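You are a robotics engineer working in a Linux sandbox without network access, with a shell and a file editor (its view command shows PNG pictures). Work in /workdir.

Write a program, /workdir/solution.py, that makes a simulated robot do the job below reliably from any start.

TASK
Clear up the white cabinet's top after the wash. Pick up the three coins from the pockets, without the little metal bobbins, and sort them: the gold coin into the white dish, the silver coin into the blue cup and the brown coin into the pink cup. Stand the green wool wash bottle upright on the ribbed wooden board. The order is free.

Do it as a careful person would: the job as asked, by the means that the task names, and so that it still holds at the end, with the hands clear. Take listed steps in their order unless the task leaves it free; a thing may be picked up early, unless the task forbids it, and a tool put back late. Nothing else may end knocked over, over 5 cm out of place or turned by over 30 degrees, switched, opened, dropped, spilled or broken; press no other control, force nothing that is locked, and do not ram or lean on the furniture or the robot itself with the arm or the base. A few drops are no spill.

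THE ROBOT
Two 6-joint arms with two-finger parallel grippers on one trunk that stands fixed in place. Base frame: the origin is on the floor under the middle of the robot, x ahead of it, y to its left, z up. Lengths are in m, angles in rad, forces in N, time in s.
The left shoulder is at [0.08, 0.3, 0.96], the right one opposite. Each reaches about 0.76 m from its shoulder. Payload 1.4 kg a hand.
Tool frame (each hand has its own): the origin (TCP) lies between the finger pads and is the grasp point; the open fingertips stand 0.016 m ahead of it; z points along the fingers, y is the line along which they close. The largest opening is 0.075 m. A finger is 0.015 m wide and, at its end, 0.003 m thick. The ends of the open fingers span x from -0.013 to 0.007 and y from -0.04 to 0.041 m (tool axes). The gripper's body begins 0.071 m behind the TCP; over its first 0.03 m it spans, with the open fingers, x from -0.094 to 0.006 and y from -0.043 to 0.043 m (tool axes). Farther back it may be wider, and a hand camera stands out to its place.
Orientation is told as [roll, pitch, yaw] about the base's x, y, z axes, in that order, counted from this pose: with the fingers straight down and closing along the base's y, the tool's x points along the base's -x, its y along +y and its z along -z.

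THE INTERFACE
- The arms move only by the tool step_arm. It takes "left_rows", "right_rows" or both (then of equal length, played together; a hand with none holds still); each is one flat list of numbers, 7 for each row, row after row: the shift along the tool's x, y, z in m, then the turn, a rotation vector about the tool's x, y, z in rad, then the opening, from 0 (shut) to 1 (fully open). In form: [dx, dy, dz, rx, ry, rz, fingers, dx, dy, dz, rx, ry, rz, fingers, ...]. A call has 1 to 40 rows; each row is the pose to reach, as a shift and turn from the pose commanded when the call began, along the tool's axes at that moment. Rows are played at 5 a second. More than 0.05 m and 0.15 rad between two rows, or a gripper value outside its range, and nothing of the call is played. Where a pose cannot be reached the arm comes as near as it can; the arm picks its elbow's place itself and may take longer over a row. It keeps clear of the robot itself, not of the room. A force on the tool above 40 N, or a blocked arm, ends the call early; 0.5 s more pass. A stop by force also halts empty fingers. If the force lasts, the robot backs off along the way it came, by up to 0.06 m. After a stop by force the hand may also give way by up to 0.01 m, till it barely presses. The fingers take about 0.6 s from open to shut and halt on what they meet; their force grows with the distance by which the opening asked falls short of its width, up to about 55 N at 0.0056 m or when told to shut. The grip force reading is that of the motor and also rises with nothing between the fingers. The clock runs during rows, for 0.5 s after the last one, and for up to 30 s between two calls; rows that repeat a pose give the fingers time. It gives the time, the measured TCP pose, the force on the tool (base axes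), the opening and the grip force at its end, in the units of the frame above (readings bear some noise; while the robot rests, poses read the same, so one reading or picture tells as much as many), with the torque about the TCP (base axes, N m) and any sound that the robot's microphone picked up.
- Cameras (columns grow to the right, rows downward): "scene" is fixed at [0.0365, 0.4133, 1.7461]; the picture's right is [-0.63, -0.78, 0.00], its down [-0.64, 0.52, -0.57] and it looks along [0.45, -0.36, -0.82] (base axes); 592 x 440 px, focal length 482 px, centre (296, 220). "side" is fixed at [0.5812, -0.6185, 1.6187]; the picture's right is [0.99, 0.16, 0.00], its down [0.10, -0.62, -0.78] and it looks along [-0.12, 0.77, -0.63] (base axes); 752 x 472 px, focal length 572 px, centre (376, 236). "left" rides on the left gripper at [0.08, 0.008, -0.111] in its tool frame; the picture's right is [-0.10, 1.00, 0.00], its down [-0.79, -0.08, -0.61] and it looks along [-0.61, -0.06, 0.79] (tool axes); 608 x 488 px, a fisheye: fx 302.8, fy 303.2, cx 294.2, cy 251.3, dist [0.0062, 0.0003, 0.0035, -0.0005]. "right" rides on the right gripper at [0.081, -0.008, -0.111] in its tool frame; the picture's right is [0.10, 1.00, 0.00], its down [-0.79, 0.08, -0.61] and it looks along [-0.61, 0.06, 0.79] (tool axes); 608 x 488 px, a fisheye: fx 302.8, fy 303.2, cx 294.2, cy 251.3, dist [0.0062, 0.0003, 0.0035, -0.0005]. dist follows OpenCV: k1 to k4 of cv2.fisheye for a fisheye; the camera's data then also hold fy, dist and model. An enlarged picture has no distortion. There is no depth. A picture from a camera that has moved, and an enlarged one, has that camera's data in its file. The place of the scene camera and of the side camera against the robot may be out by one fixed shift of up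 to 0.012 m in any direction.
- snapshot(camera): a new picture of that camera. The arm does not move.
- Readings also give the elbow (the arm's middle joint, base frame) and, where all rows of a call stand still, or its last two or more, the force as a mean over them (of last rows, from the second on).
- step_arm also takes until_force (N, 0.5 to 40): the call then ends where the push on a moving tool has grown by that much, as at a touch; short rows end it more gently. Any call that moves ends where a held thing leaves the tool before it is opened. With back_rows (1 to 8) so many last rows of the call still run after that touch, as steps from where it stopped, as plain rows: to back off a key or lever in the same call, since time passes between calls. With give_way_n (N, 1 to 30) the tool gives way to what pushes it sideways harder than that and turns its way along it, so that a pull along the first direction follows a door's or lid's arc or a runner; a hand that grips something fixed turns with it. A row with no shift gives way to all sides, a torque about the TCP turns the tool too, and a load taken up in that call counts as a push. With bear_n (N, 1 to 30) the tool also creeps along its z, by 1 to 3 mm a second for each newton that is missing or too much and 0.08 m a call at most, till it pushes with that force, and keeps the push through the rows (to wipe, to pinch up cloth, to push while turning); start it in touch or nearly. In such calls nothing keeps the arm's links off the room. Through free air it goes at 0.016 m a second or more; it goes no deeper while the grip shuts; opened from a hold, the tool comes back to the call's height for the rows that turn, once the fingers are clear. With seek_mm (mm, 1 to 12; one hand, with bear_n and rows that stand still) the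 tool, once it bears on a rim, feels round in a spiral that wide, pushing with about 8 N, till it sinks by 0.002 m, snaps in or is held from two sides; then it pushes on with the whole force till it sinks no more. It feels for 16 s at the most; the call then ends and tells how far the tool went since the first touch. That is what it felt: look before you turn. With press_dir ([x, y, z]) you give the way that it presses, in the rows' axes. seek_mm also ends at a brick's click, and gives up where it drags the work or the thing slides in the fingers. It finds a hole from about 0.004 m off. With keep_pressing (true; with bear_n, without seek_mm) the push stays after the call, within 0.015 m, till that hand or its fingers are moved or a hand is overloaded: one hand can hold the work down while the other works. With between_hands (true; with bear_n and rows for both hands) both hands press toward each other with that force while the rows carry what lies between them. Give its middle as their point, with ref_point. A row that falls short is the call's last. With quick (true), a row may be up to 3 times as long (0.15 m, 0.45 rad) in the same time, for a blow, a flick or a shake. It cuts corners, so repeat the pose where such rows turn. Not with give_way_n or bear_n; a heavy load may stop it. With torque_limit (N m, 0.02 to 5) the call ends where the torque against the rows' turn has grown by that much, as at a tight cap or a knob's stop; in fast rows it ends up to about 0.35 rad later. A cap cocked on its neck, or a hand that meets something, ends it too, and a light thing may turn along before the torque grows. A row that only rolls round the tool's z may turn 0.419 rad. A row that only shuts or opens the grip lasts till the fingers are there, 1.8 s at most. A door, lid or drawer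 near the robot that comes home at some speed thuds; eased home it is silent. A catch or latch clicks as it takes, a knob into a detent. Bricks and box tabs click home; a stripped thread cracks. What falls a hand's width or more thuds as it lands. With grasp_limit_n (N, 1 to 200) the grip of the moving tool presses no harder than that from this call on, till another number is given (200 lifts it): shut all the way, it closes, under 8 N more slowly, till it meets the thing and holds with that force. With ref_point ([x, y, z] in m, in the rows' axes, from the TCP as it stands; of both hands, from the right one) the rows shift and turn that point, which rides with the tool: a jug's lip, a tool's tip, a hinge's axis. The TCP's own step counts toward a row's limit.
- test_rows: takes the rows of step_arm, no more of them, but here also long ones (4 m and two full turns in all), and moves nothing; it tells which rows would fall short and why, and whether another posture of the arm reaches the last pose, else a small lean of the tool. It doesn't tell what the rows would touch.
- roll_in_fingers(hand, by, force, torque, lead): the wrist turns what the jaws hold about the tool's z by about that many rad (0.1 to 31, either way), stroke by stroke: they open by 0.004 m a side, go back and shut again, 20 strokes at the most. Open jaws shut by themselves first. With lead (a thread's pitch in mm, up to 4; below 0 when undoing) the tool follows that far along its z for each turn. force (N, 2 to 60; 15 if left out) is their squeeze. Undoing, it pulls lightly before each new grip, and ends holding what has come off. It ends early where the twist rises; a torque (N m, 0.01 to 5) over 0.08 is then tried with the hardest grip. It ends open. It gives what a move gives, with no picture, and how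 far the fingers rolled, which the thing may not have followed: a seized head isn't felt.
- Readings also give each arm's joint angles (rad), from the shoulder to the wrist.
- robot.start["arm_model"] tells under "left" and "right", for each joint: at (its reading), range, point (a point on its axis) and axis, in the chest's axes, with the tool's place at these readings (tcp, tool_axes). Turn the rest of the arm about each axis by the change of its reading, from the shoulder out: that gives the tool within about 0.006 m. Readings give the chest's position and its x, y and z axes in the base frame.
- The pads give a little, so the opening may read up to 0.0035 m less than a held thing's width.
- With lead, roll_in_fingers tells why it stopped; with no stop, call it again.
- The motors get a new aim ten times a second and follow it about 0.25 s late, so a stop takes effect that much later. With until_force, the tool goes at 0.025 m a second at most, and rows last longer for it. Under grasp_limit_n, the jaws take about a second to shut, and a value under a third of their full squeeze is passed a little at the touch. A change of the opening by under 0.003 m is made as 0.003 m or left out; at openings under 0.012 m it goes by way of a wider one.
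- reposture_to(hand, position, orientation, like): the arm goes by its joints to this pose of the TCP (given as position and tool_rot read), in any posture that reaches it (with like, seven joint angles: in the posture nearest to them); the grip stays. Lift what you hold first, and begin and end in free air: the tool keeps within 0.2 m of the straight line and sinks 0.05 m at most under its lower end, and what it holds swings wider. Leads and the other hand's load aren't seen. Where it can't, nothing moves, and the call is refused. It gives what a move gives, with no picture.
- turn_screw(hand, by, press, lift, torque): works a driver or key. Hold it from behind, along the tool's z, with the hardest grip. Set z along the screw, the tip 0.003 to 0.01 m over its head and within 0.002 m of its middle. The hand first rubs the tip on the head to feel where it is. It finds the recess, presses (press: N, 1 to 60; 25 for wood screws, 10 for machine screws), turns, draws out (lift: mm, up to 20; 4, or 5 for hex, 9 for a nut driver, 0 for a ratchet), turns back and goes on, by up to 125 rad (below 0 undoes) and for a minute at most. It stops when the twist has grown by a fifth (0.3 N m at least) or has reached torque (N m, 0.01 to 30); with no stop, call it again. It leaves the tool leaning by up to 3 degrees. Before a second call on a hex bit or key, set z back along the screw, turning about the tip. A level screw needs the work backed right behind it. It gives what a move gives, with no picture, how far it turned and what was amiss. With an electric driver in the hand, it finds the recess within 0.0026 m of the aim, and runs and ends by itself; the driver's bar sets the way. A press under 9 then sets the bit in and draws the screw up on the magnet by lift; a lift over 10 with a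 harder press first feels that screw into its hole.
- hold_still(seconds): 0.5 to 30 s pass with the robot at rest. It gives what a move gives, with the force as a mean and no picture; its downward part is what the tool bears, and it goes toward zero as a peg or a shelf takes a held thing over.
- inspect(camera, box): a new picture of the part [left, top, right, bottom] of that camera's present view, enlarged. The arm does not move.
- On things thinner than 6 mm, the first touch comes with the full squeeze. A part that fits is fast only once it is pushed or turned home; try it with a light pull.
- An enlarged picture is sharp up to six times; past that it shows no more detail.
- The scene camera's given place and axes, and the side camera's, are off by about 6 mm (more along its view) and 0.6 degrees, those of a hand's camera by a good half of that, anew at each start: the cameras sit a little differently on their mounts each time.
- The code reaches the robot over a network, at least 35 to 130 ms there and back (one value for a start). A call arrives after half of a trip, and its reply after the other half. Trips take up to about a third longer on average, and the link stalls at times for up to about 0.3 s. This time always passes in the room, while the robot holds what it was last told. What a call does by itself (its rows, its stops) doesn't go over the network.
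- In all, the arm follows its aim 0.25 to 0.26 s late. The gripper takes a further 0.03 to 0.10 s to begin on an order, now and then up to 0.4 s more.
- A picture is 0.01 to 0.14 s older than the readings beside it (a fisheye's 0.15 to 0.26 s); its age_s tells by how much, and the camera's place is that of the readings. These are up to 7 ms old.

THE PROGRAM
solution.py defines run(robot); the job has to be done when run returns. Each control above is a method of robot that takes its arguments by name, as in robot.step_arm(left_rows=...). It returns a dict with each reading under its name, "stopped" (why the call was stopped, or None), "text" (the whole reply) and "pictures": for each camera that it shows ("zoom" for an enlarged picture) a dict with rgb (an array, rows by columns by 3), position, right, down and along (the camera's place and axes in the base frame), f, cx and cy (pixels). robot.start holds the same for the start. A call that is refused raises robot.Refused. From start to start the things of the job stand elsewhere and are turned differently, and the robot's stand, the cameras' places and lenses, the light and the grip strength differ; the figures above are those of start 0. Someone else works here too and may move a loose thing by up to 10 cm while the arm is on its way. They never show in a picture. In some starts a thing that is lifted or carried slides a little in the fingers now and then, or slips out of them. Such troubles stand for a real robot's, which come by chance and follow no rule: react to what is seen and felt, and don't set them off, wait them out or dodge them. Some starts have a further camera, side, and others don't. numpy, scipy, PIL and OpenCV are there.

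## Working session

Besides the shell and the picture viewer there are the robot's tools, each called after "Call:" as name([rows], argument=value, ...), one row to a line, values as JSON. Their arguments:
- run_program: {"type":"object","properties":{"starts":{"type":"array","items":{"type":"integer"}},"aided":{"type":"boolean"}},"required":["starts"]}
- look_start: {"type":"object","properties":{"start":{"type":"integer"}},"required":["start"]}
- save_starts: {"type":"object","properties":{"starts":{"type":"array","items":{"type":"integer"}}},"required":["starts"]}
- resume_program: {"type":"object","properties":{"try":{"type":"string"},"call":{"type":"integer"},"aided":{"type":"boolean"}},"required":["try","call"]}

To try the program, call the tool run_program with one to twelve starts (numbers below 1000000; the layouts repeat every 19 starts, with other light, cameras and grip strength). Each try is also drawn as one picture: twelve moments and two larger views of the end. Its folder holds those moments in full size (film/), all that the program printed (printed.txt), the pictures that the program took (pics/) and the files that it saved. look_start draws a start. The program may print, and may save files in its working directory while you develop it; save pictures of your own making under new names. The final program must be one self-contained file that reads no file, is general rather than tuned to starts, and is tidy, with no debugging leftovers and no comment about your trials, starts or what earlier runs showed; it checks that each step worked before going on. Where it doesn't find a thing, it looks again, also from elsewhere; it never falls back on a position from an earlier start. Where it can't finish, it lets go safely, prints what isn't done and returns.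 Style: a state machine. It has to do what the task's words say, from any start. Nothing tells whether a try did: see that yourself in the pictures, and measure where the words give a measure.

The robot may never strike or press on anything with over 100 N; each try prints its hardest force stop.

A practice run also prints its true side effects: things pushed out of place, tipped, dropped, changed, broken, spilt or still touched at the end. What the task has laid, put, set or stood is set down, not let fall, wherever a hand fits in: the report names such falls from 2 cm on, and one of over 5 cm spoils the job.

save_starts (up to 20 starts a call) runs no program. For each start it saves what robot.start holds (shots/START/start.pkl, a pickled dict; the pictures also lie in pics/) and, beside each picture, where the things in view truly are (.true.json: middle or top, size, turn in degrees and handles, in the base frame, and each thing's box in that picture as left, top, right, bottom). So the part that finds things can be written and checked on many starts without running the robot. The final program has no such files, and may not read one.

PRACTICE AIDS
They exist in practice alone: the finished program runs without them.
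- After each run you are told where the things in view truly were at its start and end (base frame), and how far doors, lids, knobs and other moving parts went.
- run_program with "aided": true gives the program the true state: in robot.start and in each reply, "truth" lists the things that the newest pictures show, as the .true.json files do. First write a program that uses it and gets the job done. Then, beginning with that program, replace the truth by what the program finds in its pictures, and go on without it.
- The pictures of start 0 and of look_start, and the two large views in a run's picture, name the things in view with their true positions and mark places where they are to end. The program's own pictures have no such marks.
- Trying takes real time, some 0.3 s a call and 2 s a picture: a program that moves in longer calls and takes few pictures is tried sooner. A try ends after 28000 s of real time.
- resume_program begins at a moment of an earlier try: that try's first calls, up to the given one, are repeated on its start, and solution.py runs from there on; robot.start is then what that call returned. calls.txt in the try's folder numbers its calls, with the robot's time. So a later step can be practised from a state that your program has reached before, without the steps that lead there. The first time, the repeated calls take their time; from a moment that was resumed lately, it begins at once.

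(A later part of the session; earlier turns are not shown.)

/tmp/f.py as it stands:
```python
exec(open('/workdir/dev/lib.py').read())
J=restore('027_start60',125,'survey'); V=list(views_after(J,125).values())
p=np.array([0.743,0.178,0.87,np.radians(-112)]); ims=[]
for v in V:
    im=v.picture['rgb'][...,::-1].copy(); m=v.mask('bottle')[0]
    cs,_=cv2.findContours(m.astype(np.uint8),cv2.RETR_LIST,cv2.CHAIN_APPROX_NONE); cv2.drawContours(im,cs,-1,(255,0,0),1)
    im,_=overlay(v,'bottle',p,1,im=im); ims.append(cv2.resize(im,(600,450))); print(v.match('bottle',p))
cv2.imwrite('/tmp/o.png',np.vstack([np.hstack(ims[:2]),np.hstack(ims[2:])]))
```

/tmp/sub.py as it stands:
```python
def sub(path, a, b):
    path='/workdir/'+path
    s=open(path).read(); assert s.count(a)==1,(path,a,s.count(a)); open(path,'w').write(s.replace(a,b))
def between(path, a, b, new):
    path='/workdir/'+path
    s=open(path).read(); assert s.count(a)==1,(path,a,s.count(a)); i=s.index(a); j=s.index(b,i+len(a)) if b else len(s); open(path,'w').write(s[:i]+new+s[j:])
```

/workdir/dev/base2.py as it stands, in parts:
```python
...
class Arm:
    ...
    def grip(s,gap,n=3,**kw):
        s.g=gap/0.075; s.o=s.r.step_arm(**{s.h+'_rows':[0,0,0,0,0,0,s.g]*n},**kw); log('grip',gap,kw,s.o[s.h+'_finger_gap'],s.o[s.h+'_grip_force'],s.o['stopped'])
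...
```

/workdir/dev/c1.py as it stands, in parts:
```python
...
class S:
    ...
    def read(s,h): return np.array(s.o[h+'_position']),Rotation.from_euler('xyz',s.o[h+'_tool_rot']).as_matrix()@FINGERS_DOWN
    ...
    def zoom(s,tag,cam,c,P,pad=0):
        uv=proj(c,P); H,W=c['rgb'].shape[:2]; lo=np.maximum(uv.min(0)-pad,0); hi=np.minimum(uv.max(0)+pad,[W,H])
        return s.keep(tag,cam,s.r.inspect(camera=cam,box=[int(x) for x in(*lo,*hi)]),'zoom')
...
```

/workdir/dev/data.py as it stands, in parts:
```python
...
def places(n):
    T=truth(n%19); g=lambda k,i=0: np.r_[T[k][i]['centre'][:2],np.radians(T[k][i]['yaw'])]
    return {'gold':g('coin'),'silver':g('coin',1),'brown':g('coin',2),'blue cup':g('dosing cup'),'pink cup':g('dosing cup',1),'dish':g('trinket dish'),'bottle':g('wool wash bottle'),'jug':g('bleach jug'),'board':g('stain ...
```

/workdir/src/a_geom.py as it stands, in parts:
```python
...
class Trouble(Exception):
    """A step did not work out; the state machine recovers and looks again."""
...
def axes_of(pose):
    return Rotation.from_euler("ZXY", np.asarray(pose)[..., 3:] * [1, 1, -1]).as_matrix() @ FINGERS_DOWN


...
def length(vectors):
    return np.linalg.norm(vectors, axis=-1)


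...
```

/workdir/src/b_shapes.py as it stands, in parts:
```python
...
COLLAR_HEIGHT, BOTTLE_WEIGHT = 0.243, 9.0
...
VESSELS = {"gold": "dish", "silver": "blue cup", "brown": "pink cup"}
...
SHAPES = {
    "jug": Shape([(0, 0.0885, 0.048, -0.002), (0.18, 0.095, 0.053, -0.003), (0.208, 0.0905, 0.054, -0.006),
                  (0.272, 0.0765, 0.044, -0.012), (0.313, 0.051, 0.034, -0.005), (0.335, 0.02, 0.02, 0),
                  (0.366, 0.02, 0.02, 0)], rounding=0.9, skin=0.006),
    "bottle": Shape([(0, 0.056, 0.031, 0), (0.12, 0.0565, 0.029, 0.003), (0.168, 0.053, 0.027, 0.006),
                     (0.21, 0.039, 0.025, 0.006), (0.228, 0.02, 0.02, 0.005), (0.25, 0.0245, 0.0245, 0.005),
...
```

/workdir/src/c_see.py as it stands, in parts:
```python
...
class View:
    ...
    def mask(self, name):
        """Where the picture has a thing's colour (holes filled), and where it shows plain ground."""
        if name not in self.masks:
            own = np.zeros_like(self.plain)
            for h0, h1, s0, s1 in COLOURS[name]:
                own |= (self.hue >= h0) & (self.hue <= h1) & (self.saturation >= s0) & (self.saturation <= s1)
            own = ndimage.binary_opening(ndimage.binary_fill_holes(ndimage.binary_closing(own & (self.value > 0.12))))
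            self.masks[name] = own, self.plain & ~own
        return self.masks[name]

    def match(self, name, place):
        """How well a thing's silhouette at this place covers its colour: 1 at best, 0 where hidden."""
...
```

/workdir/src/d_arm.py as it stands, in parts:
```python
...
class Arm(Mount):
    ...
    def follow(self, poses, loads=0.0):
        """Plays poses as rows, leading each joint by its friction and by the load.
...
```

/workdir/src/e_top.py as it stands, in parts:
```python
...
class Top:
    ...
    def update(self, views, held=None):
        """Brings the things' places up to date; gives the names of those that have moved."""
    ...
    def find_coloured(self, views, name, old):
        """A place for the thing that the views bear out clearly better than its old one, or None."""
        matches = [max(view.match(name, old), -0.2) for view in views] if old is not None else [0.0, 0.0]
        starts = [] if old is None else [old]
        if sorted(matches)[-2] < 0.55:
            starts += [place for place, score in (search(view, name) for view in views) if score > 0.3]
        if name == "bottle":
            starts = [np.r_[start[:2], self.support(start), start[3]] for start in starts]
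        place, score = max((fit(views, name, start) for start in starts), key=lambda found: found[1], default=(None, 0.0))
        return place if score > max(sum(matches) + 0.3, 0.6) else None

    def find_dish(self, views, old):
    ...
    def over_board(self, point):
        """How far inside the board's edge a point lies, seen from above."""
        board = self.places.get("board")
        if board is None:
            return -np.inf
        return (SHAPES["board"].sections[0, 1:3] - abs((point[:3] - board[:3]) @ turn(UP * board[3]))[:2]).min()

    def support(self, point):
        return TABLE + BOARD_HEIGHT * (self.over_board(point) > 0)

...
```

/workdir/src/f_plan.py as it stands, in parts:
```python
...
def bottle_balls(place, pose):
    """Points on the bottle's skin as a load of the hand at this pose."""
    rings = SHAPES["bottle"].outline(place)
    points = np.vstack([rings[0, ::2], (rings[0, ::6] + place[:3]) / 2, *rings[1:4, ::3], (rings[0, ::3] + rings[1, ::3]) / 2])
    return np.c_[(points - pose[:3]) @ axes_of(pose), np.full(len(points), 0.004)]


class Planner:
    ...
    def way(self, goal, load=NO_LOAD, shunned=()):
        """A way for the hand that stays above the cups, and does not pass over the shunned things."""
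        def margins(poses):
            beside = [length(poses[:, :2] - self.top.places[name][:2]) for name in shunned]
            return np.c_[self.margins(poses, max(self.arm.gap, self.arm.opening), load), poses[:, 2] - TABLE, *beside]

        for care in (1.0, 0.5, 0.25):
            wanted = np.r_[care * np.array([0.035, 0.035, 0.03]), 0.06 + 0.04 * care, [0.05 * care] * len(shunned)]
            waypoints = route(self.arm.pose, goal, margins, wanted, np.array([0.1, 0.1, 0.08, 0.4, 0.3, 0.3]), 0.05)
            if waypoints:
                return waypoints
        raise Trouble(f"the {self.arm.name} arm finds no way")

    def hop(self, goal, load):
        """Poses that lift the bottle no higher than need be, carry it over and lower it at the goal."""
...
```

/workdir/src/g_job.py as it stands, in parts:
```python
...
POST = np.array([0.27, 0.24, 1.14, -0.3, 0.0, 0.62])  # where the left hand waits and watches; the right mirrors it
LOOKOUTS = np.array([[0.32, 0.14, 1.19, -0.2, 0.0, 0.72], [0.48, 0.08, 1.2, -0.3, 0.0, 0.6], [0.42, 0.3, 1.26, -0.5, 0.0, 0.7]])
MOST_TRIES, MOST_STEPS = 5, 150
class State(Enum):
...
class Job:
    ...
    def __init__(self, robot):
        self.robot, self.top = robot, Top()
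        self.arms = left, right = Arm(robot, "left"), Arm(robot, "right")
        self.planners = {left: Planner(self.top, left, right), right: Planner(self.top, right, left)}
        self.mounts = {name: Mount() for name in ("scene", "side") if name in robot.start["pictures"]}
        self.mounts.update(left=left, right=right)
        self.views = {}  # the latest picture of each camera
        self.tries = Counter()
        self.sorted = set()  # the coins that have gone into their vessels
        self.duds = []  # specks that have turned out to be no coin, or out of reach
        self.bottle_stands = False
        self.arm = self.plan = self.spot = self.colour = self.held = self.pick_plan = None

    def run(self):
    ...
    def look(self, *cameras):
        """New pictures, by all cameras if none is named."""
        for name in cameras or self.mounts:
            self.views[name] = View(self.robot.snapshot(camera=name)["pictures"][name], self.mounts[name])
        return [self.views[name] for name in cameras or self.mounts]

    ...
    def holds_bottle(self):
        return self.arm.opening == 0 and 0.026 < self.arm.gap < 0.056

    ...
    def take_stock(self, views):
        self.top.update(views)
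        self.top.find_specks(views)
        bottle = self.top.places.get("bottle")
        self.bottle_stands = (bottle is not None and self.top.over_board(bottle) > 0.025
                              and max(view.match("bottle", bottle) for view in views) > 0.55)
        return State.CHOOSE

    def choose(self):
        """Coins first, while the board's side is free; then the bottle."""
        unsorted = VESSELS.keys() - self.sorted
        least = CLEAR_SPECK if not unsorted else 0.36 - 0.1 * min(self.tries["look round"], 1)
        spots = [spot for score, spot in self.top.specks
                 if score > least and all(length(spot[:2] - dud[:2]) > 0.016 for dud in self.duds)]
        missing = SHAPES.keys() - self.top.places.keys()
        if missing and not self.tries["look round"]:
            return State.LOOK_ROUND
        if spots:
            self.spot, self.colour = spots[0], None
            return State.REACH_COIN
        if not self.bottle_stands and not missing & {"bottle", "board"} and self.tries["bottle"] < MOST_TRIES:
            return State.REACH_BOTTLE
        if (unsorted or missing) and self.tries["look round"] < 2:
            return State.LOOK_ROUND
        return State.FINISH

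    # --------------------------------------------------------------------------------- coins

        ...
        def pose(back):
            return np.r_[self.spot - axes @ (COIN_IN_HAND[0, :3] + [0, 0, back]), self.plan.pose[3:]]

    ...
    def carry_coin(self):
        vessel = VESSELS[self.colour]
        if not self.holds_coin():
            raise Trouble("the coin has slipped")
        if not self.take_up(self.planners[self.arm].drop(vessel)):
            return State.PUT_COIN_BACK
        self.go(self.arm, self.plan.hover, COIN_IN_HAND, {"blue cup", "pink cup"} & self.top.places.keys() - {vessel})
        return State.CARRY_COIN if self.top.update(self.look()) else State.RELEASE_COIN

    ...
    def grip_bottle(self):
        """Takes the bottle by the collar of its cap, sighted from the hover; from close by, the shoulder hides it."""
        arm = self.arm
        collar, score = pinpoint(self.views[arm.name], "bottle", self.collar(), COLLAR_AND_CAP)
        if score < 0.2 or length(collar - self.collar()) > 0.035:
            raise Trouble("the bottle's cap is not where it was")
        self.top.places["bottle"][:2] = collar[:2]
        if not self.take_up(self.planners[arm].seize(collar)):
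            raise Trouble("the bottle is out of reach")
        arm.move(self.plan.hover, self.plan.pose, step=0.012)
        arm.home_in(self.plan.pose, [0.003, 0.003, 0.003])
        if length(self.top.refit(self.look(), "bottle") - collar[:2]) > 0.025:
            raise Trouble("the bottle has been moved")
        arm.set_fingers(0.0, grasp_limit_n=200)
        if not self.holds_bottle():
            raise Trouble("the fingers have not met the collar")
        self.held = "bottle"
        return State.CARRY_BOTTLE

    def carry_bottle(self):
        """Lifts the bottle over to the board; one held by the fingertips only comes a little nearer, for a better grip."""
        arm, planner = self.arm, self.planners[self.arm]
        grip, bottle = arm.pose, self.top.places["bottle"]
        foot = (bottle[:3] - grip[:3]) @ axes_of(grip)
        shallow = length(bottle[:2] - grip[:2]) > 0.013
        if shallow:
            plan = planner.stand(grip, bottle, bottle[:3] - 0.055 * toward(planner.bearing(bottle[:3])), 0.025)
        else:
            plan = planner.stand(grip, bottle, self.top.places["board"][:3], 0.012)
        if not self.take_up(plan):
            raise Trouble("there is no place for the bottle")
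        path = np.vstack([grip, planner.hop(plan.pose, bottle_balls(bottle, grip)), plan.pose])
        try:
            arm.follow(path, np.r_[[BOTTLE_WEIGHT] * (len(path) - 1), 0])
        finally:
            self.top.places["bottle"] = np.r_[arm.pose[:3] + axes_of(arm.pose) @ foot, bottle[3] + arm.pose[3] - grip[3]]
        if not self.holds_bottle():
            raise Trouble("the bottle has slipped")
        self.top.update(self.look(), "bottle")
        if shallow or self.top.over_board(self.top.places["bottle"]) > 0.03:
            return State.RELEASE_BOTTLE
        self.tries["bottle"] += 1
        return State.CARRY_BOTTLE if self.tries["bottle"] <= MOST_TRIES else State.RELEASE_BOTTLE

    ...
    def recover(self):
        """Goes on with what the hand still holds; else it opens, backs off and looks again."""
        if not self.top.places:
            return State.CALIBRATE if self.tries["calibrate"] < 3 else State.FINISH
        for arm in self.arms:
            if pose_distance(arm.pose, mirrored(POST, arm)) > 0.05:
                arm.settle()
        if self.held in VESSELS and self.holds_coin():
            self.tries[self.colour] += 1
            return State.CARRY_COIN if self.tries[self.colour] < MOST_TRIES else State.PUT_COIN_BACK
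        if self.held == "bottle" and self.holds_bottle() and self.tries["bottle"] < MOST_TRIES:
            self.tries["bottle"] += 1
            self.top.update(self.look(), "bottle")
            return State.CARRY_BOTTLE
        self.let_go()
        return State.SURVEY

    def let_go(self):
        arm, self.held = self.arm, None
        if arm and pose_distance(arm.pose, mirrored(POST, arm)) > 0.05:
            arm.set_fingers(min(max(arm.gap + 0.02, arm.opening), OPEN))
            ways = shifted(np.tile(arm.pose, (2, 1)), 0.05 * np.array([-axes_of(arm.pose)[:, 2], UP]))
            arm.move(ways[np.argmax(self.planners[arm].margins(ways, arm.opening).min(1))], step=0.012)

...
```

View /tmp/o.png

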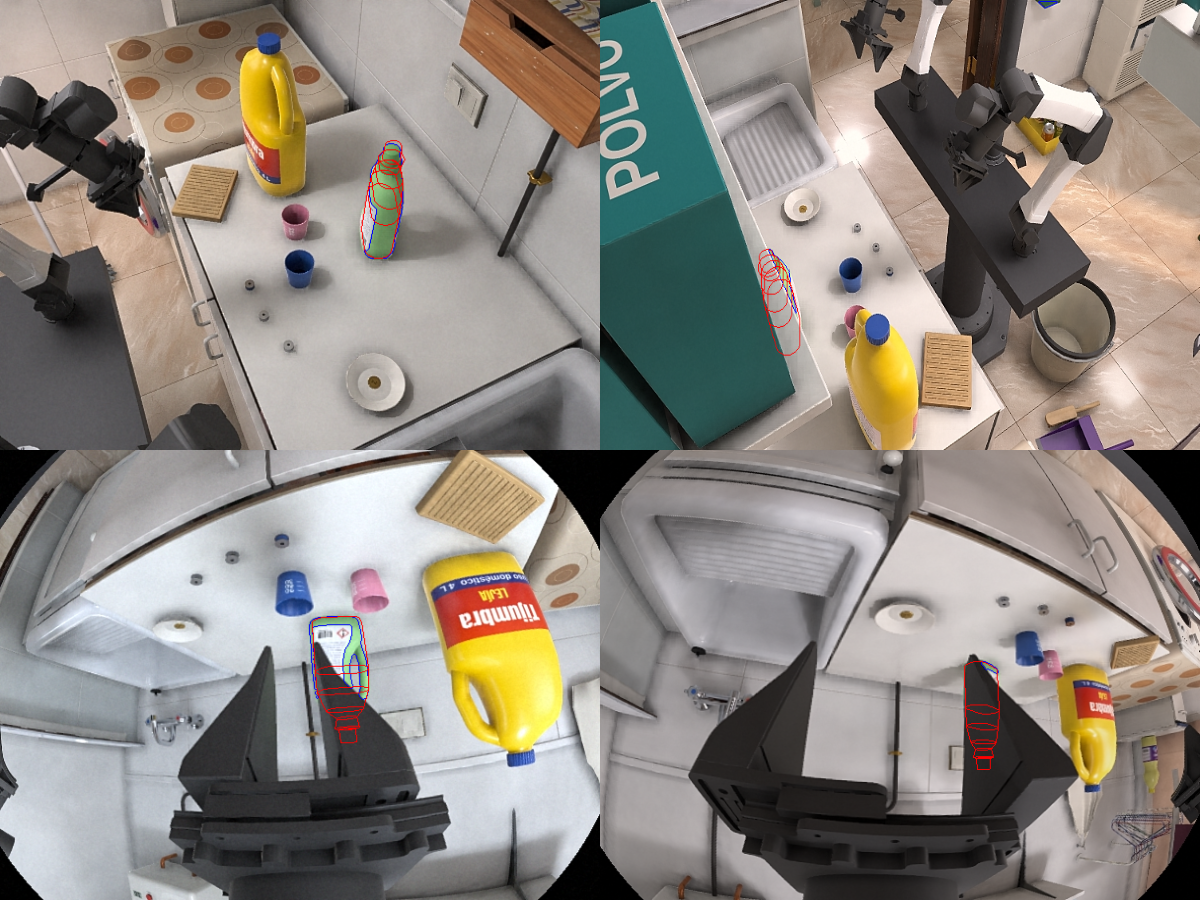

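```bash
cd /workdir && python3 - <<'EOF'
exec(open('/tmp/sub.py').read())
sub('src/c_see.py','''            self.masks[name] = own, self.plain & ~own
''','''            labels = np.zeros(own.shape, np.uint8)  # a white label on the thing is no ground
            for contour in cv2.findContours(own.astype(np.uint8), cv2.RETR_EXTERNAL, cv2.CHAIN_APPROX_SIMPLE)[0]:
                cv2.fillConvexPoly(labels, cv2.convexHull(contour), 1)
            self.masks[name] = own, self.plain & (labels == 0)
''')
sub('src/e_top.py','''        return place if score > max(sum(matches) + 0.3, 0.6) else None
''','''        return place if score > sum(matches) + 0.3 and sum(max(view.match(name, place), 0) for view in views) > 0.5 else None
''')
sub('src/e_top.py','''key=lambda found: found[1], default=(None, 0.0))''','''key=lambda found: found[1], default=(None, -np.inf))''')
sub('src/g_job.py','''        self.held = "bottle"
        return''','''        self.held, self.grip = "bottle", (arm.pose, self.top.places["bottle"].copy())
        return''')
between('src/g_job.py','        arm, planner = self.arm, self.planners[self.arm]\n        grip, bottle','        shallow =','''        arm, planner, (grip, bottle) = self.arm, self.planners[self.arm], self.grip
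''')
between('src/g_job.py','        path = np.vstack([grip,','        self.top.update(self.look(), "bottle")\n        if shallow','''        path = np.vstack([arm.pose, planner.hop(plan.pose, bottle_balls(bottle, grip)), plan.pose])
        arm.follow(path, np.r_[[BOTTLE_WEIGHT] * (len(path) - 1), 0])
        if not self.holds_bottle():
            raise Trouble("the bottle has slipped")
        foot = arm.pose[:3] + axes_of(arm.pose) @ ((bottle[:3] - grip[:3]) @ axes_of(grip))
        self.top.places["bottle"] = np.r_[foot[:2], self.top.support(foot), bottle[3] + arm.pose[3] - grip[3]]
''')
sub('src/g_job.py','''        self.arm = self.plan = self.spot = self.colour = self.held = self.pick_plan = None
''','''        self.unseen = set()  # things that the last survey did not show
        self.arm = self.plan = self.held = None
        self.spot = self.colour = self.pick_plan = None  # of the coin in work
        self.grip = None  # the hand's pose and the bottle's place when it was taken
''')
sub('src/g_job.py','''        bottle = self.top.places.get("bottle")
        self.bottle_stands = (bottle is not None and self.top.over_board(bottle) > 0.025
                              and max(view.match("bottle", bottle) for view in views) > 0.55)
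''','''        self.unseen = SHAPES.keys() - self.top.places.keys()
        bottle = self.top.places.get("bottle")
        if bottle is not None and max(view.match("bottle", bottle) for view in views) < 0.5:
            self.unseen.add("bottle")
        self.bottle_stands = "bottle" not in self.unseen and self.top.over_board(bottle) > 0.025
''')
between('src/g_job.py','        missing = SHAPES.keys()','        return State.FINISH\n\n    # ---','''        if self.unseen and not self.tries["look round"]:
            return State.LOOK_ROUND
        if spots:
            self.spot, self.colour = spots[0], None
            return State.REACH_COIN
        if not self.bottle_stands and not self.unseen & {"bottle", "board"} and self.tries["bottle"] < MOST_TRIES:
            return State.REACH_BOTTLE
        if (unsorted or self.unseen) and self.tries["look round"] < 3:
            return State.LOOK_ROUND
''')
sub('src/g_job.py','''        if self.held == "bottle" and self.holds_bottle() and self.tries["bottle"] < MOST_TRIES:
            self.tries["bottle"] += 1
            self.top.update(self.look(), "bottle")
            return State.CARRY_BOTTLE
        self.let_go()
''','''        if self.held == "bottle" and self.holds_bottle() and self.tries["bottle"] < MOST_TRIES:
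            self.tries["bottle"] += 1
            self.top.update(self.look(), "bottle")
            return State.CARRY_BOTTLE
        self.top.update(self.look())
        self.let_go()
''')
sub('src/g_job.py','''{"blue cup", "pink cup"} & self.top.places.keys() - {vessel})''','''self.top.places.keys() & VESSELS.values() - {vessel})''')
sub('src/g_job.py','''self.top.places.keys() & VESSELS.values() - {vessel})''','''(self.top.places.keys() - {vessel}).intersection(VESSELS.values()))''')
sub('src/f_plan.py','''            beside = [length(poses[:, :2] - self.top.places[name][:2]) for name in shunned]
''','''            beside = [length(poses[:, :2] - self.top.places[name][:2]) - SHAPES[name].sections[-1, 1] for name in shunned]
''')
sub('src/f_plan.py','''[0.05 * care] * len(shunned)]''','''[0.1 * care - 0.08] * len(shunned)]''')
sub('src/g_job.py','''[0.48, 0.08, 1.2, -0.3, 0.0, 0.6], [0.42, 0.3, 1.26, -0.5, 0.0, 0.7]])''','''[0.48, 0.08, 1.2, -0.3, 0.0, 0.6], [0.42, 0.3, 1.26, -0.5, 0.0, 1.1]])''')
EOF
./build.sh dev; cat /tmp/t.py | head -30; python3 /tmp/f.py
```

```text
1440 solution.py
exec(open('dev/lib.py').read())
want=['Aleft','Aright','Ascene']+(['Aside'] if sys.argv[1]=='s' else [])
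for n in range(57,76):
    V,M,P=calibrated(n,want,sys.argv[1]); T=places(n); top=Top(); top.places=dict(P); t=time.time()
    mv=top.update(V); t1=time.time(); top.find_specks(V); t2=time.time()
    G=level_grid(TOP_LOW-0.06,TOP_HIGH+0.06,0.002,TABLE); s,p=peaks(sum(np.maximum(dish_map(v,G),0) for v in V)*top.free(G,0.04,'dish'),G,21)
    print(n,mv,'%.1f %.1f'%(t1-t,t2-t1),((top.places['dish'][:2]-T['dish'][:2])*1000).round() if 'dish' in top.places else None,s[:2],' '.join('%.2f%s'%(v,''.join(k[0] for k in('gold','silver','brown') if length(q[:2]-T[k][:2])<0.015) or '(%.2f,%.2f)'%tuple(q[:2])) for v,q in top.specks[:6]),len(top.specks))
0.7390148769900072
-0.628176614886555
0.2506454738529877
0.0063017710843535114
```

Call:
run_program(starts=[60,68,69,71,72,73,74,75], aided=true)

```text
start 60: the program ran to its end; ended at 234 s after 133 calls; force stops 0; side effects: none; picture: runs/028_start60/film.png
truly, at the start (base frame, m): coin middle [0.46, 0.019, 0.883], turned -90.0 degrees; trinket dish middle [0.574, -0.118, 0.882], turned 112.0 degrees; coin middle [0.44, 0.099, 0.883], turned -90.0 degrees; dosing cup middle [0.544, 0.154, 0.901], turned -114.0 degrees; coin middle [0.44, 0.179, 0.883], turned -90.0 degrees; dosing cup middle [0.587, 0.273, 0.901], turned -57.0 degrees; wool wash bottle middle [0.771, 0.161, 0.993], turned -111.0 degrees; stain board middle [0.436, 0.467, 0.879], turned -35.0 degrees; bobbin middle [0.44, 0.179, 0.876], turned -90.0 degrees; steel bobbin middle [0.44, 0.099, 0.876], turned -90.0 degrees; steel bobbin middle [0.46, 0.019, 0.876], turned -90.0 degrees; bleach jug middle [0.62, 0.469, 1.053], turned -90.0 degrees; butane regulator middle [0.587, 0.395, 0.609], turned to 0.0 degrees (shut 90.0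, open 0.0); vinegar bottle middle [0.541, 0.149, 0.575], turned -88.0 degrees; washer cancel button middle [0.33, 0.714, 0.75], slid to -0.0 (shut 0.0, open 0.004)
truly, at the end (base frame, m): coin middle [0.572, -0.118, 0.879], turned -129.0 degrees; trinket dish middle [0.574, -0.118, 0.882], turned 112.0 degrees; coin middle [0.541, 0.154, 0.875], turned -77.0 degrees; dosing cup middle [0.544, 0.154, 0.901], turned -114.0 degrees; dosing cup middle [0.587, 0.273, 0.901], turned -58.0 degrees; wool wash bottle middle [0.433, 0.464, 1.011], turned -103.0 degrees; stain board middle [0.436, 0.467, 0.879], turned -35.0 degrees; wool wash bottle cap middle [0.432, 0.459, 1.146], turned -103.0 degrees; bobbin middle [0.44, 0.179, 0.876], turned -90.0 degrees; steel bobbin middle [0.44, 0.099, 0.876], turned -90.0 degrees; steel bobbin middle [0.46, 0.019, 0.876], turned -90.0 degrees; bleach jug cap middle [0.62, 0.47, 1.227], turned -90.0 degrees; bleach jug middle [0.62, 0.469, 1.053], turned -90.0 degrees
truly, parts that move: butane regulator turns from 90 (shut) to 0 (open) degrees: 0 at the start, 0 to 0 on the way, 0 at the end; washer cancel button slides from 0 (shut) to 4 (open) mm: -0 at the start, -0 to -0 on the way, -0 at the end; washer wall switch turns from -7 (shut) to 7 (open) degrees: 7 at the start, 7 to 7 on the way, 7 at the end

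start 68: the program ran to its end; ended at 257 s after 157 calls; force stops 0; side effects: none; picture: runs/028_start68/film.png
truly, at the start (base frame, m): coin middle [0.41, -0.165, 0.883], turned -90.0 degrees; trinket dish middle [0.513, -0.219, 0.882], turned 5.0 degrees; coin middle [0.39, -0.085, 0.883], turned -90.0 degrees; dosing cup middle [0.521, -0.047, 0.901], turned 68.0 degrees; coin middle [0.39, -0.005, 0.883], turned -90.0 degrees; dosing cup middle [0.534, 0.083, 0.901], turned -104.0 degrees; wool wash bottle middle [0.712, -0.036, 0.993], turned 16.0 degrees; stain board middle [0.391, 0.233, 0.879], turned -71.0 degrees; steel bobbin middle [0.41, -0.165, 0.876], turned -90.0 degrees; steel bobbin middle [0.39, -0.085, 0.876], turned -90.0 degrees; washer cancel button middle [0.28, 0.564, 0.75], slid to -0.0 (shut 0.0, open 0.004); bobbin middle [0.39, -0.005, 0.876], turned -90.0 degrees; washer start button middle [0.28, 0.611, 0.75], slid to -0.0 (shut 0.0, open 0.004); bleach jug middle [0.57, 0.319, 1.053], turned -90.0 degrees; washer programme dial middle [0.273, 0.712, 0.765], turned to 0.0 degrees (shut 0.0, open 300.0); floor cleaner bottle middle [0.402, -0.103, 0.58], turned -93.0 degrees
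truly, at the end (base frame, m): coin middle [0.515, -0.222, 0.879], turned -76.0 degrees; trinket dish middle [0.513, -0.219, 0.882], turned 5.0 degrees; coin middle [0.512, -0.05, 0.875], turned -102.0 degrees; dosing cup middle [0.52, -0.047, 0.901], turned 68.0 degrees; dosing cup middle [0.534, 0.083, 0.901], turned -104.0 degrees; wool wash bottle middle [0.384, 0.23, 1.011], turned 14.0 degrees; stain board middle [0.391, 0.233, 0.879], turned -71.0 degrees; wool wash bottle cap middle [0.389, 0.231, 1.146], turned 14.0 degrees; steel bobbin middle [0.41, -0.165, 0.876], turned -90.0 degrees; bleach jug cap middle [0.57, 0.32, 1.227], turned -90.0 degrees; steel bobbin middle [0.39, -0.085, 0.876], turned -90.0 degrees; bleach jug middle [0.57, 0.319, 1.053], turned -90.0 degrees; bobbin middle [0.387, -0.002, 0.876], turned -92.0 degrees
truly, parts that move: washer cancel button slides from 0 (shut) to 4 (open) mm: -0 at the start, -0 to -0 on the way, -0 at the end; washer start button slides from 0 (shut) to 4 (open) mm: -0 at the start, -0 to -0 on the way, -0 at the end; washer programme dial turns from 0 (shut) to 300 (open) degrees: 0 at the start, 0 to 0 on the way, 0 at the end; washer wall switch turns from -7 (shut) to 7 (open) degrees: 7 at the start, 7 to 7 on the way, 7 at the end
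CARRY_BOTTLE: the right arm stopped: stopped in row 5 (right hand): the held thing left the tool; the commanded pose is now the measured one

start 69: the program ran to its end; ended at 418 s after 310 calls; force stops 0; side effects: none; picture: runs/028_start69/film.png
truly, at the start (base frame, m): coin middle [0.532, -0.15, 0.883], turned -90.0 degrees; trinket dish middle [0.761, -0.171, 0.882], turned -135.0 degrees; coin middle [0.512, -0.07, 0.883], turned -90.0 degrees; dosing cup middle [0.592, -0.142, 0.901], turned -85.0 degrees; coin middle [0.512, 0.01, 0.883], turned -90.0 degrees; dosing cup middle [0.576, 0.048, 0.901], turned 81.0 degrees; wool wash bottle middle [0.718, 0.151, 0.993], turned -19.0 degrees; stain board middle [0.476, 0.204, 0.879], turned -93.0 degrees; steel bobbin middle [0.532, -0.15, 0.876], turned -90.0 degrees; steel bobbin middle [0.512, -0.07, 0.876], turned -90.0 degrees; bobbin middle [0.512, 0.01, 0.876], turned -90.0 degrees; bleach jug middle [0.62, 0.419, 1.053], turned -90.0 degrees; washer cancel button middle [0.33, 0.664, 0.75], slid to -0.0 (shut 0.0, open 0.004); butane regulator middle [0.587, 0.345, 0.609], turned to 0.0 degrees (shut 90.0, open 0.0); washer start button middle [0.33, 0.712, 0.75], slid to -0.0 (shut 0.0, open 0.004)
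truly, at the end (base frame, m): coin middle [0.532, -0.15, 0.883], turned -90.0 degrees; trinket dish middle [0.761, -0.171, 0.882], turned -135.0 degrees; dosing cup middle [0.592, -0.142, 0.901], turned -85.0 degrees; dosing cup middle [0.576, 0.048, 0.901], turned 81.0 degrees; wool wash bottle middle [0.468, 0.208, 1.011], turned 6.0 degrees; stain board middle [0.476, 0.204, 0.879], turned -93.0 degrees; wool wash bottle cap middle [0.473, 0.209, 1.146], turned 6.0 degrees; steel bobbin middle [0.532, -0.15, 0.876], turned -90.0 degrees; steel bobbin middle [0.512, -0.071, 0.876], turned -90.0 degrees; bleach jug cap middle [0.62, 0.42, 1.227], turned -90.0 degrees; bleach jug middle [0.62, 0.419, 1.053], turned -90.0 degrees; bobbin middle [0.512, 0.01, 0.876], turned -90.0 degrees
truly, parts that move: washer cancel button slides from 0 (shut) to 4 (open) mm: -0 at the start, -0 to -0 on the way, -0 at the end; butane regulator turns from 90 (shut) to 0 (open) degrees: 0 at the start, 0 to 0 on the way, 0 at the end; washer start button slides from 0 (shut) to 4 (open) mm: -0 at the start, -0 to -0 on the way, -0 at the end; hot tap turns from 0 (shut) to 120 (open) degrees: 0 at the start, 0 to 0 on the way, 0 at the end; washer wall switch turns from -7 (shut) to 7 (open) degrees: 7 at the start, 7 to 7 on the way, 7 at the end
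GRIP_COIN: the coin is no longer where it was
GRIP_COIN: the coin is no longer where it was
GRIP_COIN: the coin is no longer where it was
GRIP_COIN: the coin is no longer where it was
GRIP_COIN: the coin is no longer where it was
Not done: the gold coin is not in the dish.

start 71: the program ran to its end; ended at 218 s after 133 calls; force stops 0; side effects: none; picture: runs/028_start71/film.png
truly, at the start (base frame, m): coin middle [0.41, -0.13, 0.883], turned -90.0 degrees; trinket dish middle [0.675, -0.075, 0.882], turned 23.0 degrees; coin middle [0.39, -0.05, 0.883], turned -90.0 degrees; dosing cup middle [0.481, -0.058, 0.901], turned 12.0 degrees; coin middle [0.39, 0.03, 0.883], turned -90.0 degrees; dosing cup middle [0.473, 0.027, 0.901], turned -5.0 degrees; wool wash bottle middle [0.636, 0.106, 0.993], turned -36.0 degrees; stain board middle [0.423, 0.246, 0.879], turned 7.0 degrees; steel bobbin middle [0.41, -0.13, 0.876], turned -90.0 degrees; steel bobbin middle [0.39, -0.05, 0.876], turned -90.0 degrees; bobbin middle [0.39, 0.03, 0.876], turned -90.0 degrees; bleach jug middle [0.57, 0.319, 1.053], turned -90.0 degrees; washer cancel button middle [0.28, 0.564, 0.75], slid to -0.0 (shut 0.0, open 0.004); floor cleaner bottle middle [0.402, -0.103, 0.58], turned -93.0 degrees; washer start button middle [0.28, 0.611, 0.75], slid to -0.0 (shut 0.0, open 0.004); limescale remover bottle middle [0.483, -0.197, 0.555], turned -91.0 degrees
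truly, at the end (base frame, m): coin middle [0.67, -0.075, 0.879], turned -73.0 degrees; trinket dish middle [0.675, -0.075, 0.882], turned 23.0 degrees; coin middle [0.48, -0.059, 0.875], turned -94.0 degrees; dosing cup middle [0.481, -0.058, 0.901], turned 12.0 degrees; dosing cup middle [0.473, 0.027, 0.901], turned -5.0 degrees; wool wash bottle middle [0.421, 0.246, 1.011], turned -59.0 degrees; stain board middle [0.423, 0.246, 0.879], turned 7.0 degrees; wool wash bottle cap middle [0.424, 0.242, 1.146], turned -59.0 degrees; steel bobbin middle [0.41, -0.13, 0.876], turned -90.0 degrees; bleach jug cap middle [0.57, 0.32, 1.227], turned -90.0 degrees; bleach jug middle [0.57, 0.319, 1.053], turned -90.0 degrees; steel bobbin middle [0.389, -0.053, 0.876], turned -88.0 degrees; bobbin middle [0.389, 0.033, 0.876], turned -93.0 degrees
truly, parts that move: washer cancel button slides from 0 (shut) to 4 (open) mm: -0 at the start, -0 to -0 on the way, -0 at the end; washer start button slides from 0 (shut) to 4 (open) mm: -0 at the start, -0 to -0 on the way, -0 at the end; washer wall switch turns from -7 (shut) to 7 (open) degrees: 7 at the start, 7 to 7 on the way, 7 at the end

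start 72: the program ran to its end; ended at 219 s after 134 calls; force stops 0; side effects: none; picture: runs/028_start72/film.png
truly, at the start (base frame, m): coin middle [0.46, 0.047, 0.883], turned -90.0 degrees; trinket dish middle [0.646, -0.011, 0.882], turned -110.0 degrees; coin middle [0.44, 0.127, 0.883], turned -90.0 degrees; dosing cup middle [0.655, 0.188, 0.901], turned 5.0 degrees; coin middle [0.44, 0.207, 0.883], turned -90.0 degrees; dosing cup middle [0.54, 0.257, 0.901], turned -90.0 degrees; wool wash bottle middle [0.786, 0.202, 0.993], turned -57.0 degrees; stain board middle [0.474, 0.439, 0.879], turned -10.0 degrees; bobbin middle [0.44, 0.207, 0.876], turned -90.0 degrees; steel bobbin middle [0.44, 0.127, 0.876], turned -90.0 degrees; steel bobbin middle [0.46, 0.047, 0.876], turned -90.0 degrees; bleach jug middle [0.62, 0.469, 1.053], turned -90.0 degrees; butane regulator middle [0.587, 0.395, 0.609], turned to 0.0 degrees (shut 90.0, open 0.0); vinegar bottle middle [0.541, 0.149, 0.575], turned -88.0 degrees; washer cancel button middle [0.33, 0.714, 0.75], slid to -0.0 (shut 0.0, open 0.004)
truly, at the end (base frame, m): coin middle [0.649, -0.007, 0.879], turned -121.0 degrees; trinket dish middle [0.646, -0.011, 0.882], turned -110.0 degrees; coin middle [0.652, 0.186, 0.875], turned -60.0 degrees; dosing cup middle [0.655, 0.188, 0.901], turned 5.0 degrees; dosing cup middle [0.54, 0.257, 0.901], turned -90.0 degrees; wool wash bottle middle [0.472, 0.435, 1.011], turned -55.0 degrees; stain board middle [0.474, 0.439, 0.879], turned -10.0 degrees; wool wash bottle cap middle [0.475, 0.431, 1.146], turned -55.0 degrees; bobbin middle [0.44, 0.207, 0.876], turned -90.0 degrees; steel bobbin middle [0.44, 0.127, 0.876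], turned -90.0 degrees; steel bobbin middle [0.46, 0.047, 0.876], turned -90.0 degrees; bleach jug cap middle [0.62, 0.47, 1.227], turned -90.0 degrees; bleach jug middle [0.62, 0.469, 1.053], turned -90.0 degrees
truly, parts that move: butane regulator turns from 90 (shut) to 0 (open) degrees: 0 at the start, 0 to 0 on the way, 0 at the end; washer cancel button slides from 0 (shut) to 4 (open) mm: -0 at the start, -0 to -0 on the way, -0 at the end; washer wall switch turns from -7 (shut) to 7 (open) degrees: 7 at the start, 7 to 7 on the way, 7 at the end

start 73: the program ran to its end; ended at 215 s after 133 calls; force stops 0; side effects: none; picture: runs/028_start73/film.png
truly, at the start (base frame, m): coin middle [0.41, -0.083, 0.883], turned -90.0 degrees; trinket dish middle [0.621, -0.133, 0.882], turned -58.0 degrees; coin middle [0.39, -0.003, 0.883], turned -90.0 degrees; dosing cup middle [0.463, 0.023, 0.901], turned 103.0 degrees; coin middle [0.39, 0.077, 0.883], turned -90.0 degrees; dosing cup middle [0.49, 0.127, 0.901], turned -90.0 degrees; wool wash bottle middle [0.745, 0.171, 0.993], turned -179.0 degrees; stain board middle [0.427, 0.273, 0.879], turned -4.0 degrees; bobbin middle [0.39, 0.077, 0.876], turned -90.0 degrees; steel bobbin middle [0.41, -0.083, 0.876], turned -90.0 degrees; steel bobbin middle [0.39, -0.003, 0.876], turned -90.0 degrees; bleach jug middle [0.57, 0.319, 1.053], turned -90.0 degrees; washer cancel button middle [0.28, 0.564, 0.75], slid to -0.0 (shut 0.0, open 0.004); floor cleaner bottle middle [0.402, -0.103, 0.58], turned -93.0 degrees; washer start button middle [0.28, 0.611, 0.75], slid to -0.0 (shut 0.0, open 0.004); limescale remover bottle middle [0.483, -0.197, 0.555], turned -91.0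 degrees
truly, at the end (base frame, m): coin middle [0.619, -0.138, 0.879], turned -91.0 degrees; trinket dish middle [0.621, -0.133, 0.882], turned -58.0 degrees; dosing cup middle [0.463, 0.023, 0.901], turned 103.0 degrees; dosing cup middle [0.49, 0.127, 0.901], turned -90.0 degrees; wool wash bottle middle [0.423, 0.268, 1.011], turned 128.0 degrees; stain board middle [0.427, 0.273, 0.879], turned -4.0 degrees; wool wash bottle cap middle [0.42, 0.272, 1.146], turned 128.0 degrees; bleach jug cap middle [0.57, 0.32, 1.227], turned -90.0 degrees; bobbin middle [0.39, 0.077, 0.876], turned -90.0 degrees; bleach jug middle [0.57, 0.319, 1.053], turned -90.0 degrees; steel bobbin middle [0.41, -0.083, 0.876], turned -90.0 degrees; steel bobbin middle [0.39, -0.003, 0.876], turned -90.0 degrees
truly, parts that move: washer cancel button slides from 0 (shut) to 4 (open) mm: -0 at the start, -0 to -0 on the way, -0 at the end; washer start button slides from 0 (shut) to 4 (open) mm: -0 at the start, -0 to -0 on the way, -0 at the end; washer wall switch turns from -7 (shut) to 7 (open) degrees: 7 at the start, 7 to 7 on the way, 7 at the end

start 74: the program ran to its end; ended at 213 s after 133 calls; force stops 0; side effects: none; picture: runs/028_start74/film.png
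truly, at the start (base frame, m): coin middle [0.416, -0.2, 0.883], turned -90.0 degrees; trinket dish middle [0.672, -0.218, 0.882], turned -37.0 degrees; coin middle [0.396, -0.12, 0.883], turned -90.0 degrees; dosing cup middle [0.633, 0.006, 0.901], turned -11.0 degrees; coin middle [0.396, -0.04, 0.883], turned -90.0 degrees; dosing cup middle [0.489, 0.058, 0.901], turned 26.0 degrees; wool wash bottle middle [0.647, 0.105, 0.993], turned 3.0 degrees; stain board middle [0.462, 0.27, 0.879], turned 164.0 degrees; steel bobbin middle [0.416, -0.2, 0.876], turned -90.0 degrees; steel bobbin middle [0.396, -0.12, 0.876], turned -90.0 degrees; bobbin middle [0.396, -0.04, 0.876], turned -90.0 degrees; washer cancel button middle [0.33, 0.614, 0.75], slid to -0.0 (shut 0.0, open 0.004); bleach jug middle [0.62, 0.369, 1.053], turned -90.0 degrees; washer start button middle [0.33, 0.662, 0.75], slid to -0.0 (shut 0.0, open 0.004); butane regulator middle [0.587, 0.295, 0.609], turned to 0.0 degrees (shut 90.0, open 0.0); limescale remover bottle middle [0.448, -0.146, 0.555], turned -94.0 degrees
truly, at the end (base frame, m): coin middle [0.664, -0.216, 0.879], turned -101.0 degrees; trinket dish middle [0.672, -0.218, 0.882], turned -37.0 degrees; coin middle [0.638, 0.009, 0.875], turned -88.0 degrees; dosing cup middle [0.635, 0.007, 0.901], turned -11.0 degrees; dosing cup middle [0.489, 0.058, 0.901], turned 26.0 degrees; wool wash bottle middle [0.452, 0.267, 1.011], turned -7.0 degrees; stain board middle [0.462, 0.27, 0.879], turned 164.0 degrees; wool wash bottle cap middle [0.456, 0.267, 1.146], turned -7.0 degrees; steel bobbin middle [0.416, -0.2, 0.876], turned -90.0 degrees; steel bobbin middle [0.396, -0.12, 0.876], turned -90.0 degrees; bobbin middle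 [0.396, -0.04, 0.876], turned -90.0 degrees; bleach jug cap middle [0.62, 0.37, 1.227], turned -90.0 degrees; bleach jug middle [0.62, 0.369, 1.053], turned -90.0 degrees
truly, parts that move: washer cancel button slides from 0 (shut) to 4 (open) mm: -0 at the start, -0 to -0 on the way, -0 at the end; washer start button slides from 0 (shut) to 4 (open) mm: -0 at the start, -0 to -0 on the way, -0 at the end; butane regulator turns from 90 (shut) to 0 (open) degrees: 0 at the start, 0 to 0 on the way, 0 at the end; hot tap turns from 0 (shut) to 120 (open) degrees: 0 at the start, 0 to 0 on the way, 0 at the end; washer wall switch turns from -7 (shut) to 7 (open) degrees: 7 at the start, 7 to 7 on the way, 7 at the end

start 75: the program ran to its end; ended at 213 s after 133 calls; force stops 0; side effects: none; picture: runs/028_start75/film.png
truly, at the start (base frame, m): coin middle [0.46, -0.089, 0.883], turned -90.0 degrees; trinket dish middle [0.562, -0.146, 0.882], turned -115.0 degrees; coin middle [0.44, -0.009, 0.883], turned -90.0 degrees; dosing cup middle [0.643, 0.04, 0.901], turned -46.0 degrees; coin middle [0.44, 0.071, 0.883], turned -90.0 degrees; dosing cup middle [0.54, 0.121, 0.901], turned -90.0 degrees; wool wash bottle middle [0.736, 0.252, 0.993], turned 95.0 degrees; stain board middle [0.446, 0.292, 0.879], turned -26.0 degrees; steel bobbin middle [0.46, -0.089, 0.876], turned -90.0 degrees; bobbin middle [0.44, 0.071, 0.876], turned -90.0 degrees; steel bobbin middle [0.44, -0.009, 0.876], turned -90.0 degrees; washer cancel button middle [0.33, 0.614, 0.75], slid to -0.0 (shut 0.0, open 0.004); bleach jug middle [0.62, 0.369, 1.053], turned -90.0 degrees; washer start button middle [0.33, 0.662, 0.75], slid to -0.0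 (shut 0.0, open 0.004); butane regulator middle [0.587, 0.295, 0.609], turned to 0.0 degrees (shut 90.0, open 0.0); limescale remover bottle middle [0.533, -0.147, 0.555], turned -91.0 degrees
truly, at the end (base frame, m): coin middle [0.562, -0.149, 0.879], turned -78.0 degrees; trinket dish middle [0.562, -0.146, 0.882], turned -115.0 degrees; coin middle [0.65, 0.044, 0.875], turned -86.0 degrees; dosing cup middle [0.643, 0.04, 0.901], turned -46.0 degrees; dosing cup middle [0.54, 0.121, 0.901], turned -90.0 degrees; wool wash bottle middle [0.437, 0.278, 1.011], turned 78.0 degrees; stain board middle [0.446, 0.292, 0.879], turned -26.0 degrees; wool wash bottle cap middle [0.438, 0.283, 1.146], turned 78.0 degrees; bobbin middle [0.44, 0.07, 0.876], turned -90.0 degrees; steel bobbin middle [0.46, -0.089, 0.876], turned -90.0 degrees; bleach jug cap middle [0.62, 0.37, 1.227], turned -90.0 degrees; steel bobbin middle [0.44, -0.009, 0.876], turned -90.0 degrees; bleach jug middle [0.62, 0.369, 1.053], turned -90.0 degrees
truly, parts that move: washer cancel button slides from 0 (shut) to 4 (open) mm: -0 at the start, -0 to -0 on the way, -0 at the end; washer start button slides from 0 (shut) to 4 (open) mm: -0 at the start, -0 to -0 on the way, -0 at the end; butane regulator turns from 90 (shut) to 0 (open) degrees: 0 at the start, 0 to 0 on the way, 0 at the end; washer wall switch turns from -7 (shut) to 7 (open) degrees: 7 at the start, 7 to 7 on the way, 7 at the end
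```

```bash
cd /workdir && python3 dev/sum.py 028
```

```text
028_start60 h[-1 1 0] -> [-1 1 0] 0 l:gold 0.896>0.879 | h[-1 1 1] -> [-1 1 1] 0 l:brown 0.939>0.875 | h[0 0 1] -> [0 0 1] 0 l:silver 0.942>0.875 | B 0.0  tilt 1.724 h[-2 0 -1] -> [-2 0 -1] 0 gap 0.0473 hop 9 lift 112 END 133 233.7
028_start68 h[1 -1 -1] -> [1 -1 -1] 0 r:brown 0.94>0.875 | h[-1 -1 -1] -> [-1 -1 -1] 0 r:gold 0.894>0.879 | h[1 -2 -1] -> [1 -2 -1] 0 r:silver 0.934>0.875 | B 0.0  tilt 1.649 h[-3 -1 -1] -> [-3 -1 -1] 0 gap 0.0473 hop 9 lift 101 
   [CARRY_BOTTLE call 121 STOP call 122 stopped in row 5 (right hand): the held thing left the tool; the commanded pose is now the measu] 
   [CARRY_BOTTLE call 121 !! Trouble('the right arm stopped: stopped in row 5 (right hand): the held thing left the tool; the commanded ] 
   [RECOVER call 122 moved {'bottle': ([0.702, -0.014], '[0 2]')}] B 0.0  tilt 1.681 h[-1 -2 -1] -> [-1 -2 -1] 0 gap 0.0475 hop 9 lift 108 END 157 256.9
028_start69 
   [GRIP_COIN call 20 !! Trouble('the coin is no longer where it was')] h[-4 -2 0] -> [1 -1 -1] 1 r:brown 0.94>0.875 | 
   [GRIP_COIN call 74 !! Trouble('the coin is no longer where it was')] 
   [GRIP_COIN call 95 !! Trouble('the coin is no longer where it was')] 
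   [GRIP_COIN call 116 !! Trouble('the coin is no longer where it was')] 
   [GRIP_COIN call 137 !! Trouble('the coin is no longer where it was')] h[2 0 2] -> [2 0 2] 0 r:silver 0.941>0.875 | B 0.0  tilt 1.648 h[-4 0 0] -> [1 0 -1] 1 gap 0.0475 hop 7 lift 57 LOOK LOOK LOOK END 310 417.9
    Not done: the gold coin is not in the dish.
028_start71 h[0 -1 0] -> [0 -1 0] 0 l:brown 0.939>0.875 | h[0 0 1] -> [0 0 1] 0 r:gold 0.896>0.879 | h[-1 1 1] -> [-1 1 1] 0 r:silver 0.941>0.875 | B 0.0  tilt 1.652 h[-3 -1 0] -> [-3 -1 0] 0 gap 0.0470 hop 7 lift 50 END 133 216.9
028_start72 h[0 0 -1] -> [0 0 -1] 0 l:brown 0.943>0.875 | h[0 0 1] -> [0 0 1] 0 l:gold 0.895>0.879 | h[1 2 0] -> [1 2 0] 0 l:silver 0.944>0.875 | B 0.2  tilt 1.833 h[-3 0 1] -> [-3 -1 0] 1 gap 0.0471 hop 10 lift 111 END 134 218.5
028_start73 h[-1 0 0] -> [-1 0 0] 0 l:brown 0.941>0.875 | h[-1 -1 0] -> [-1 -1 0] 0 r:silver 0.939>0.875 | h[-1 -1 0] -> [-1 -1 0] 0 r:gold 0.891>0.879 | B 0.0  tilt 1.69 h[-2 0 1] -> [-2 0 1] 0 gap 0.0478 hop 10 lift 106 
   [SURVEY call 128 moved {'bottle': ([0.42, 0.267], '[-3 -1]')}] END 133 214.4
028_start74 h[-1 -1 2] -> [-1 -1 2] 0 r:brown 0.94>0.875 | h[0 0 -2] -> [0 0 -2] 0 r:gold 0.891>0.879 | h[-3 0 -1] -> [-3 0 -1] 0 r:silver 0.944>0.875 | B 0.0  tilt 1.647 h[-1 0 0] -> [-1 0 0] 0 gap 0.0476 hop 7 lift 50 
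   [SURVEY call 128 moved {'bottle': ([0.452, 0.264], '[ 0 -3]')}] END 133 212.2
028_start75 h[-1 -2 1] -> [-1 -2 1] 0 r:gold 0.895>0.879 | h[0 2 1] -> [0 2 1] 0 l:brown 0.94>0.875 | h[-2 -1 -1] -> [-2 -1 -1] 0 r:silver 0.941>0.875 | B 1.8  tilt 1.76 h[-2 -1 1] -> [-2 -1 1] 0 gap 0.0469 hop 8 lift 103 
   [SURVEY call 128 moved {'bottle': ([0.437, 0.285], '[0 7]')}] END 133 212.4
```

```bash
cd /workdir && sed -n 5,16p runs/028_start69/log.txt | cut -c1-200; grep -B3 -A1 "^GRIP_COIN.*gold" runs/028_start69/log.txt | grep -v "^--\|REACH" | cut -c1-150 | tail -12; python3 - <<'EOF'
import cv2,glob,numpy as np
fs=sorted(glob.glob('/workdir/runs/028_start69/pics/*zoom.png')); fs=fs[:2]+fs[5:9]; print(fs)
ims=[cv2.resize(cv2.imread(f),(460,460)) for f in fs]
cv2.imwrite('/tmp/o.png',np.vstack([np.hstack(ims[:3]),np.hstack(ims[3:])]))
EOF
```

```text
CHOOSE call 14 t 17 cpu 10  
REACH_COIN call 14 t 17 cpu 10  
   plan 1.0 right [ 0.523 -0.155  0.889  0.137  0.     0.678] q [ 0.34  0.52  1.65  0.38 -0.13  0.07]
   coin gold [ 0.534 -0.151  0.885] d [4 3 1] tool [-8  2 59] err [ 2 -1  2]
REACH_COIN call 20 t 30 cpu 14 right gold
   plan 1.3 right [ 0.527 -0.152  0.889  0.096  0.     0.683] q [ 0.35  0.53  1.62  0.39 -0.17  0.11]
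GRIP_COIN call 20 t 30 cpu 15 right gold
   coin none [ 0.534 -0.151  0.885]
   !! Trouble('the coin is no longer where it was')
RECOVER call 23 t 38 cpu 17 right gold
   fingers 0.065: gap 0.0450 -> 0.0650 at [ 0.513 -0.153  0.904  0.1   -0.004  0.676] ([0.532, -0.15, 0.883], 0) -> ([0.532, -0.15, 0.883], 0)
SURVEY call 30 t 46 cpu 18 right gold
   coin gold [ 0.534 -0.151  0.884] d [4 5 0] tool [-9  4 60] err [ 2 -1  1]
   plan 1.4 right [ 0.527 -0.151  0.889  0.087  0.     0.689] q [ 0.35  0.53  1.63  0.38 -0.18  0.11]
GRIP_COIN call 95 t 131 cpu 53 right gold
   coin none [ 0.534 -0.151  0.884]
   coin gold [ 0.534 -0.151  0.884] d [6 5 0] tool [-9  4 61] err [ 2 -1  1]
   plan 1.3 right [ 0.527 -0.151  0.889  0.089  0.     0.687] q [ 0.35  0.53  1.63  0.38 -0.17  0.11]
GRIP_COIN call 116 t 157 cpu 64 right gold
   coin none [ 0.534 -0.151  0.884]
   coin gold [ 0.534 -0.151  0.884] d [6 5 0] tool [-11   3  61] err [ 2 -1  1]
   plan 1.6 right [ 0.527 -0.152  0.889  0.102  0.     0.69 ] q [ 0.35  0.53  1.63  0.37 -0.16  0.1 ]
GRIP_COIN call 137 t 183 cpu 75 right gold
   coin none [ 0.534 -0.151  0.884]
['/workdir/runs/028_start69/pics/023_zoom.png', '/workdir/runs/028_start69/pics/027_zoom.png', '/workdir/runs/028_start69/pics/086_zoom.png', '/workdir/runs/028_start69/pics/090_zoom.png', '/workdir/runs/028_start69/pics/110_zoom.png', '/workdir/runs/028_start69/pics/114_zoom.png']
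```

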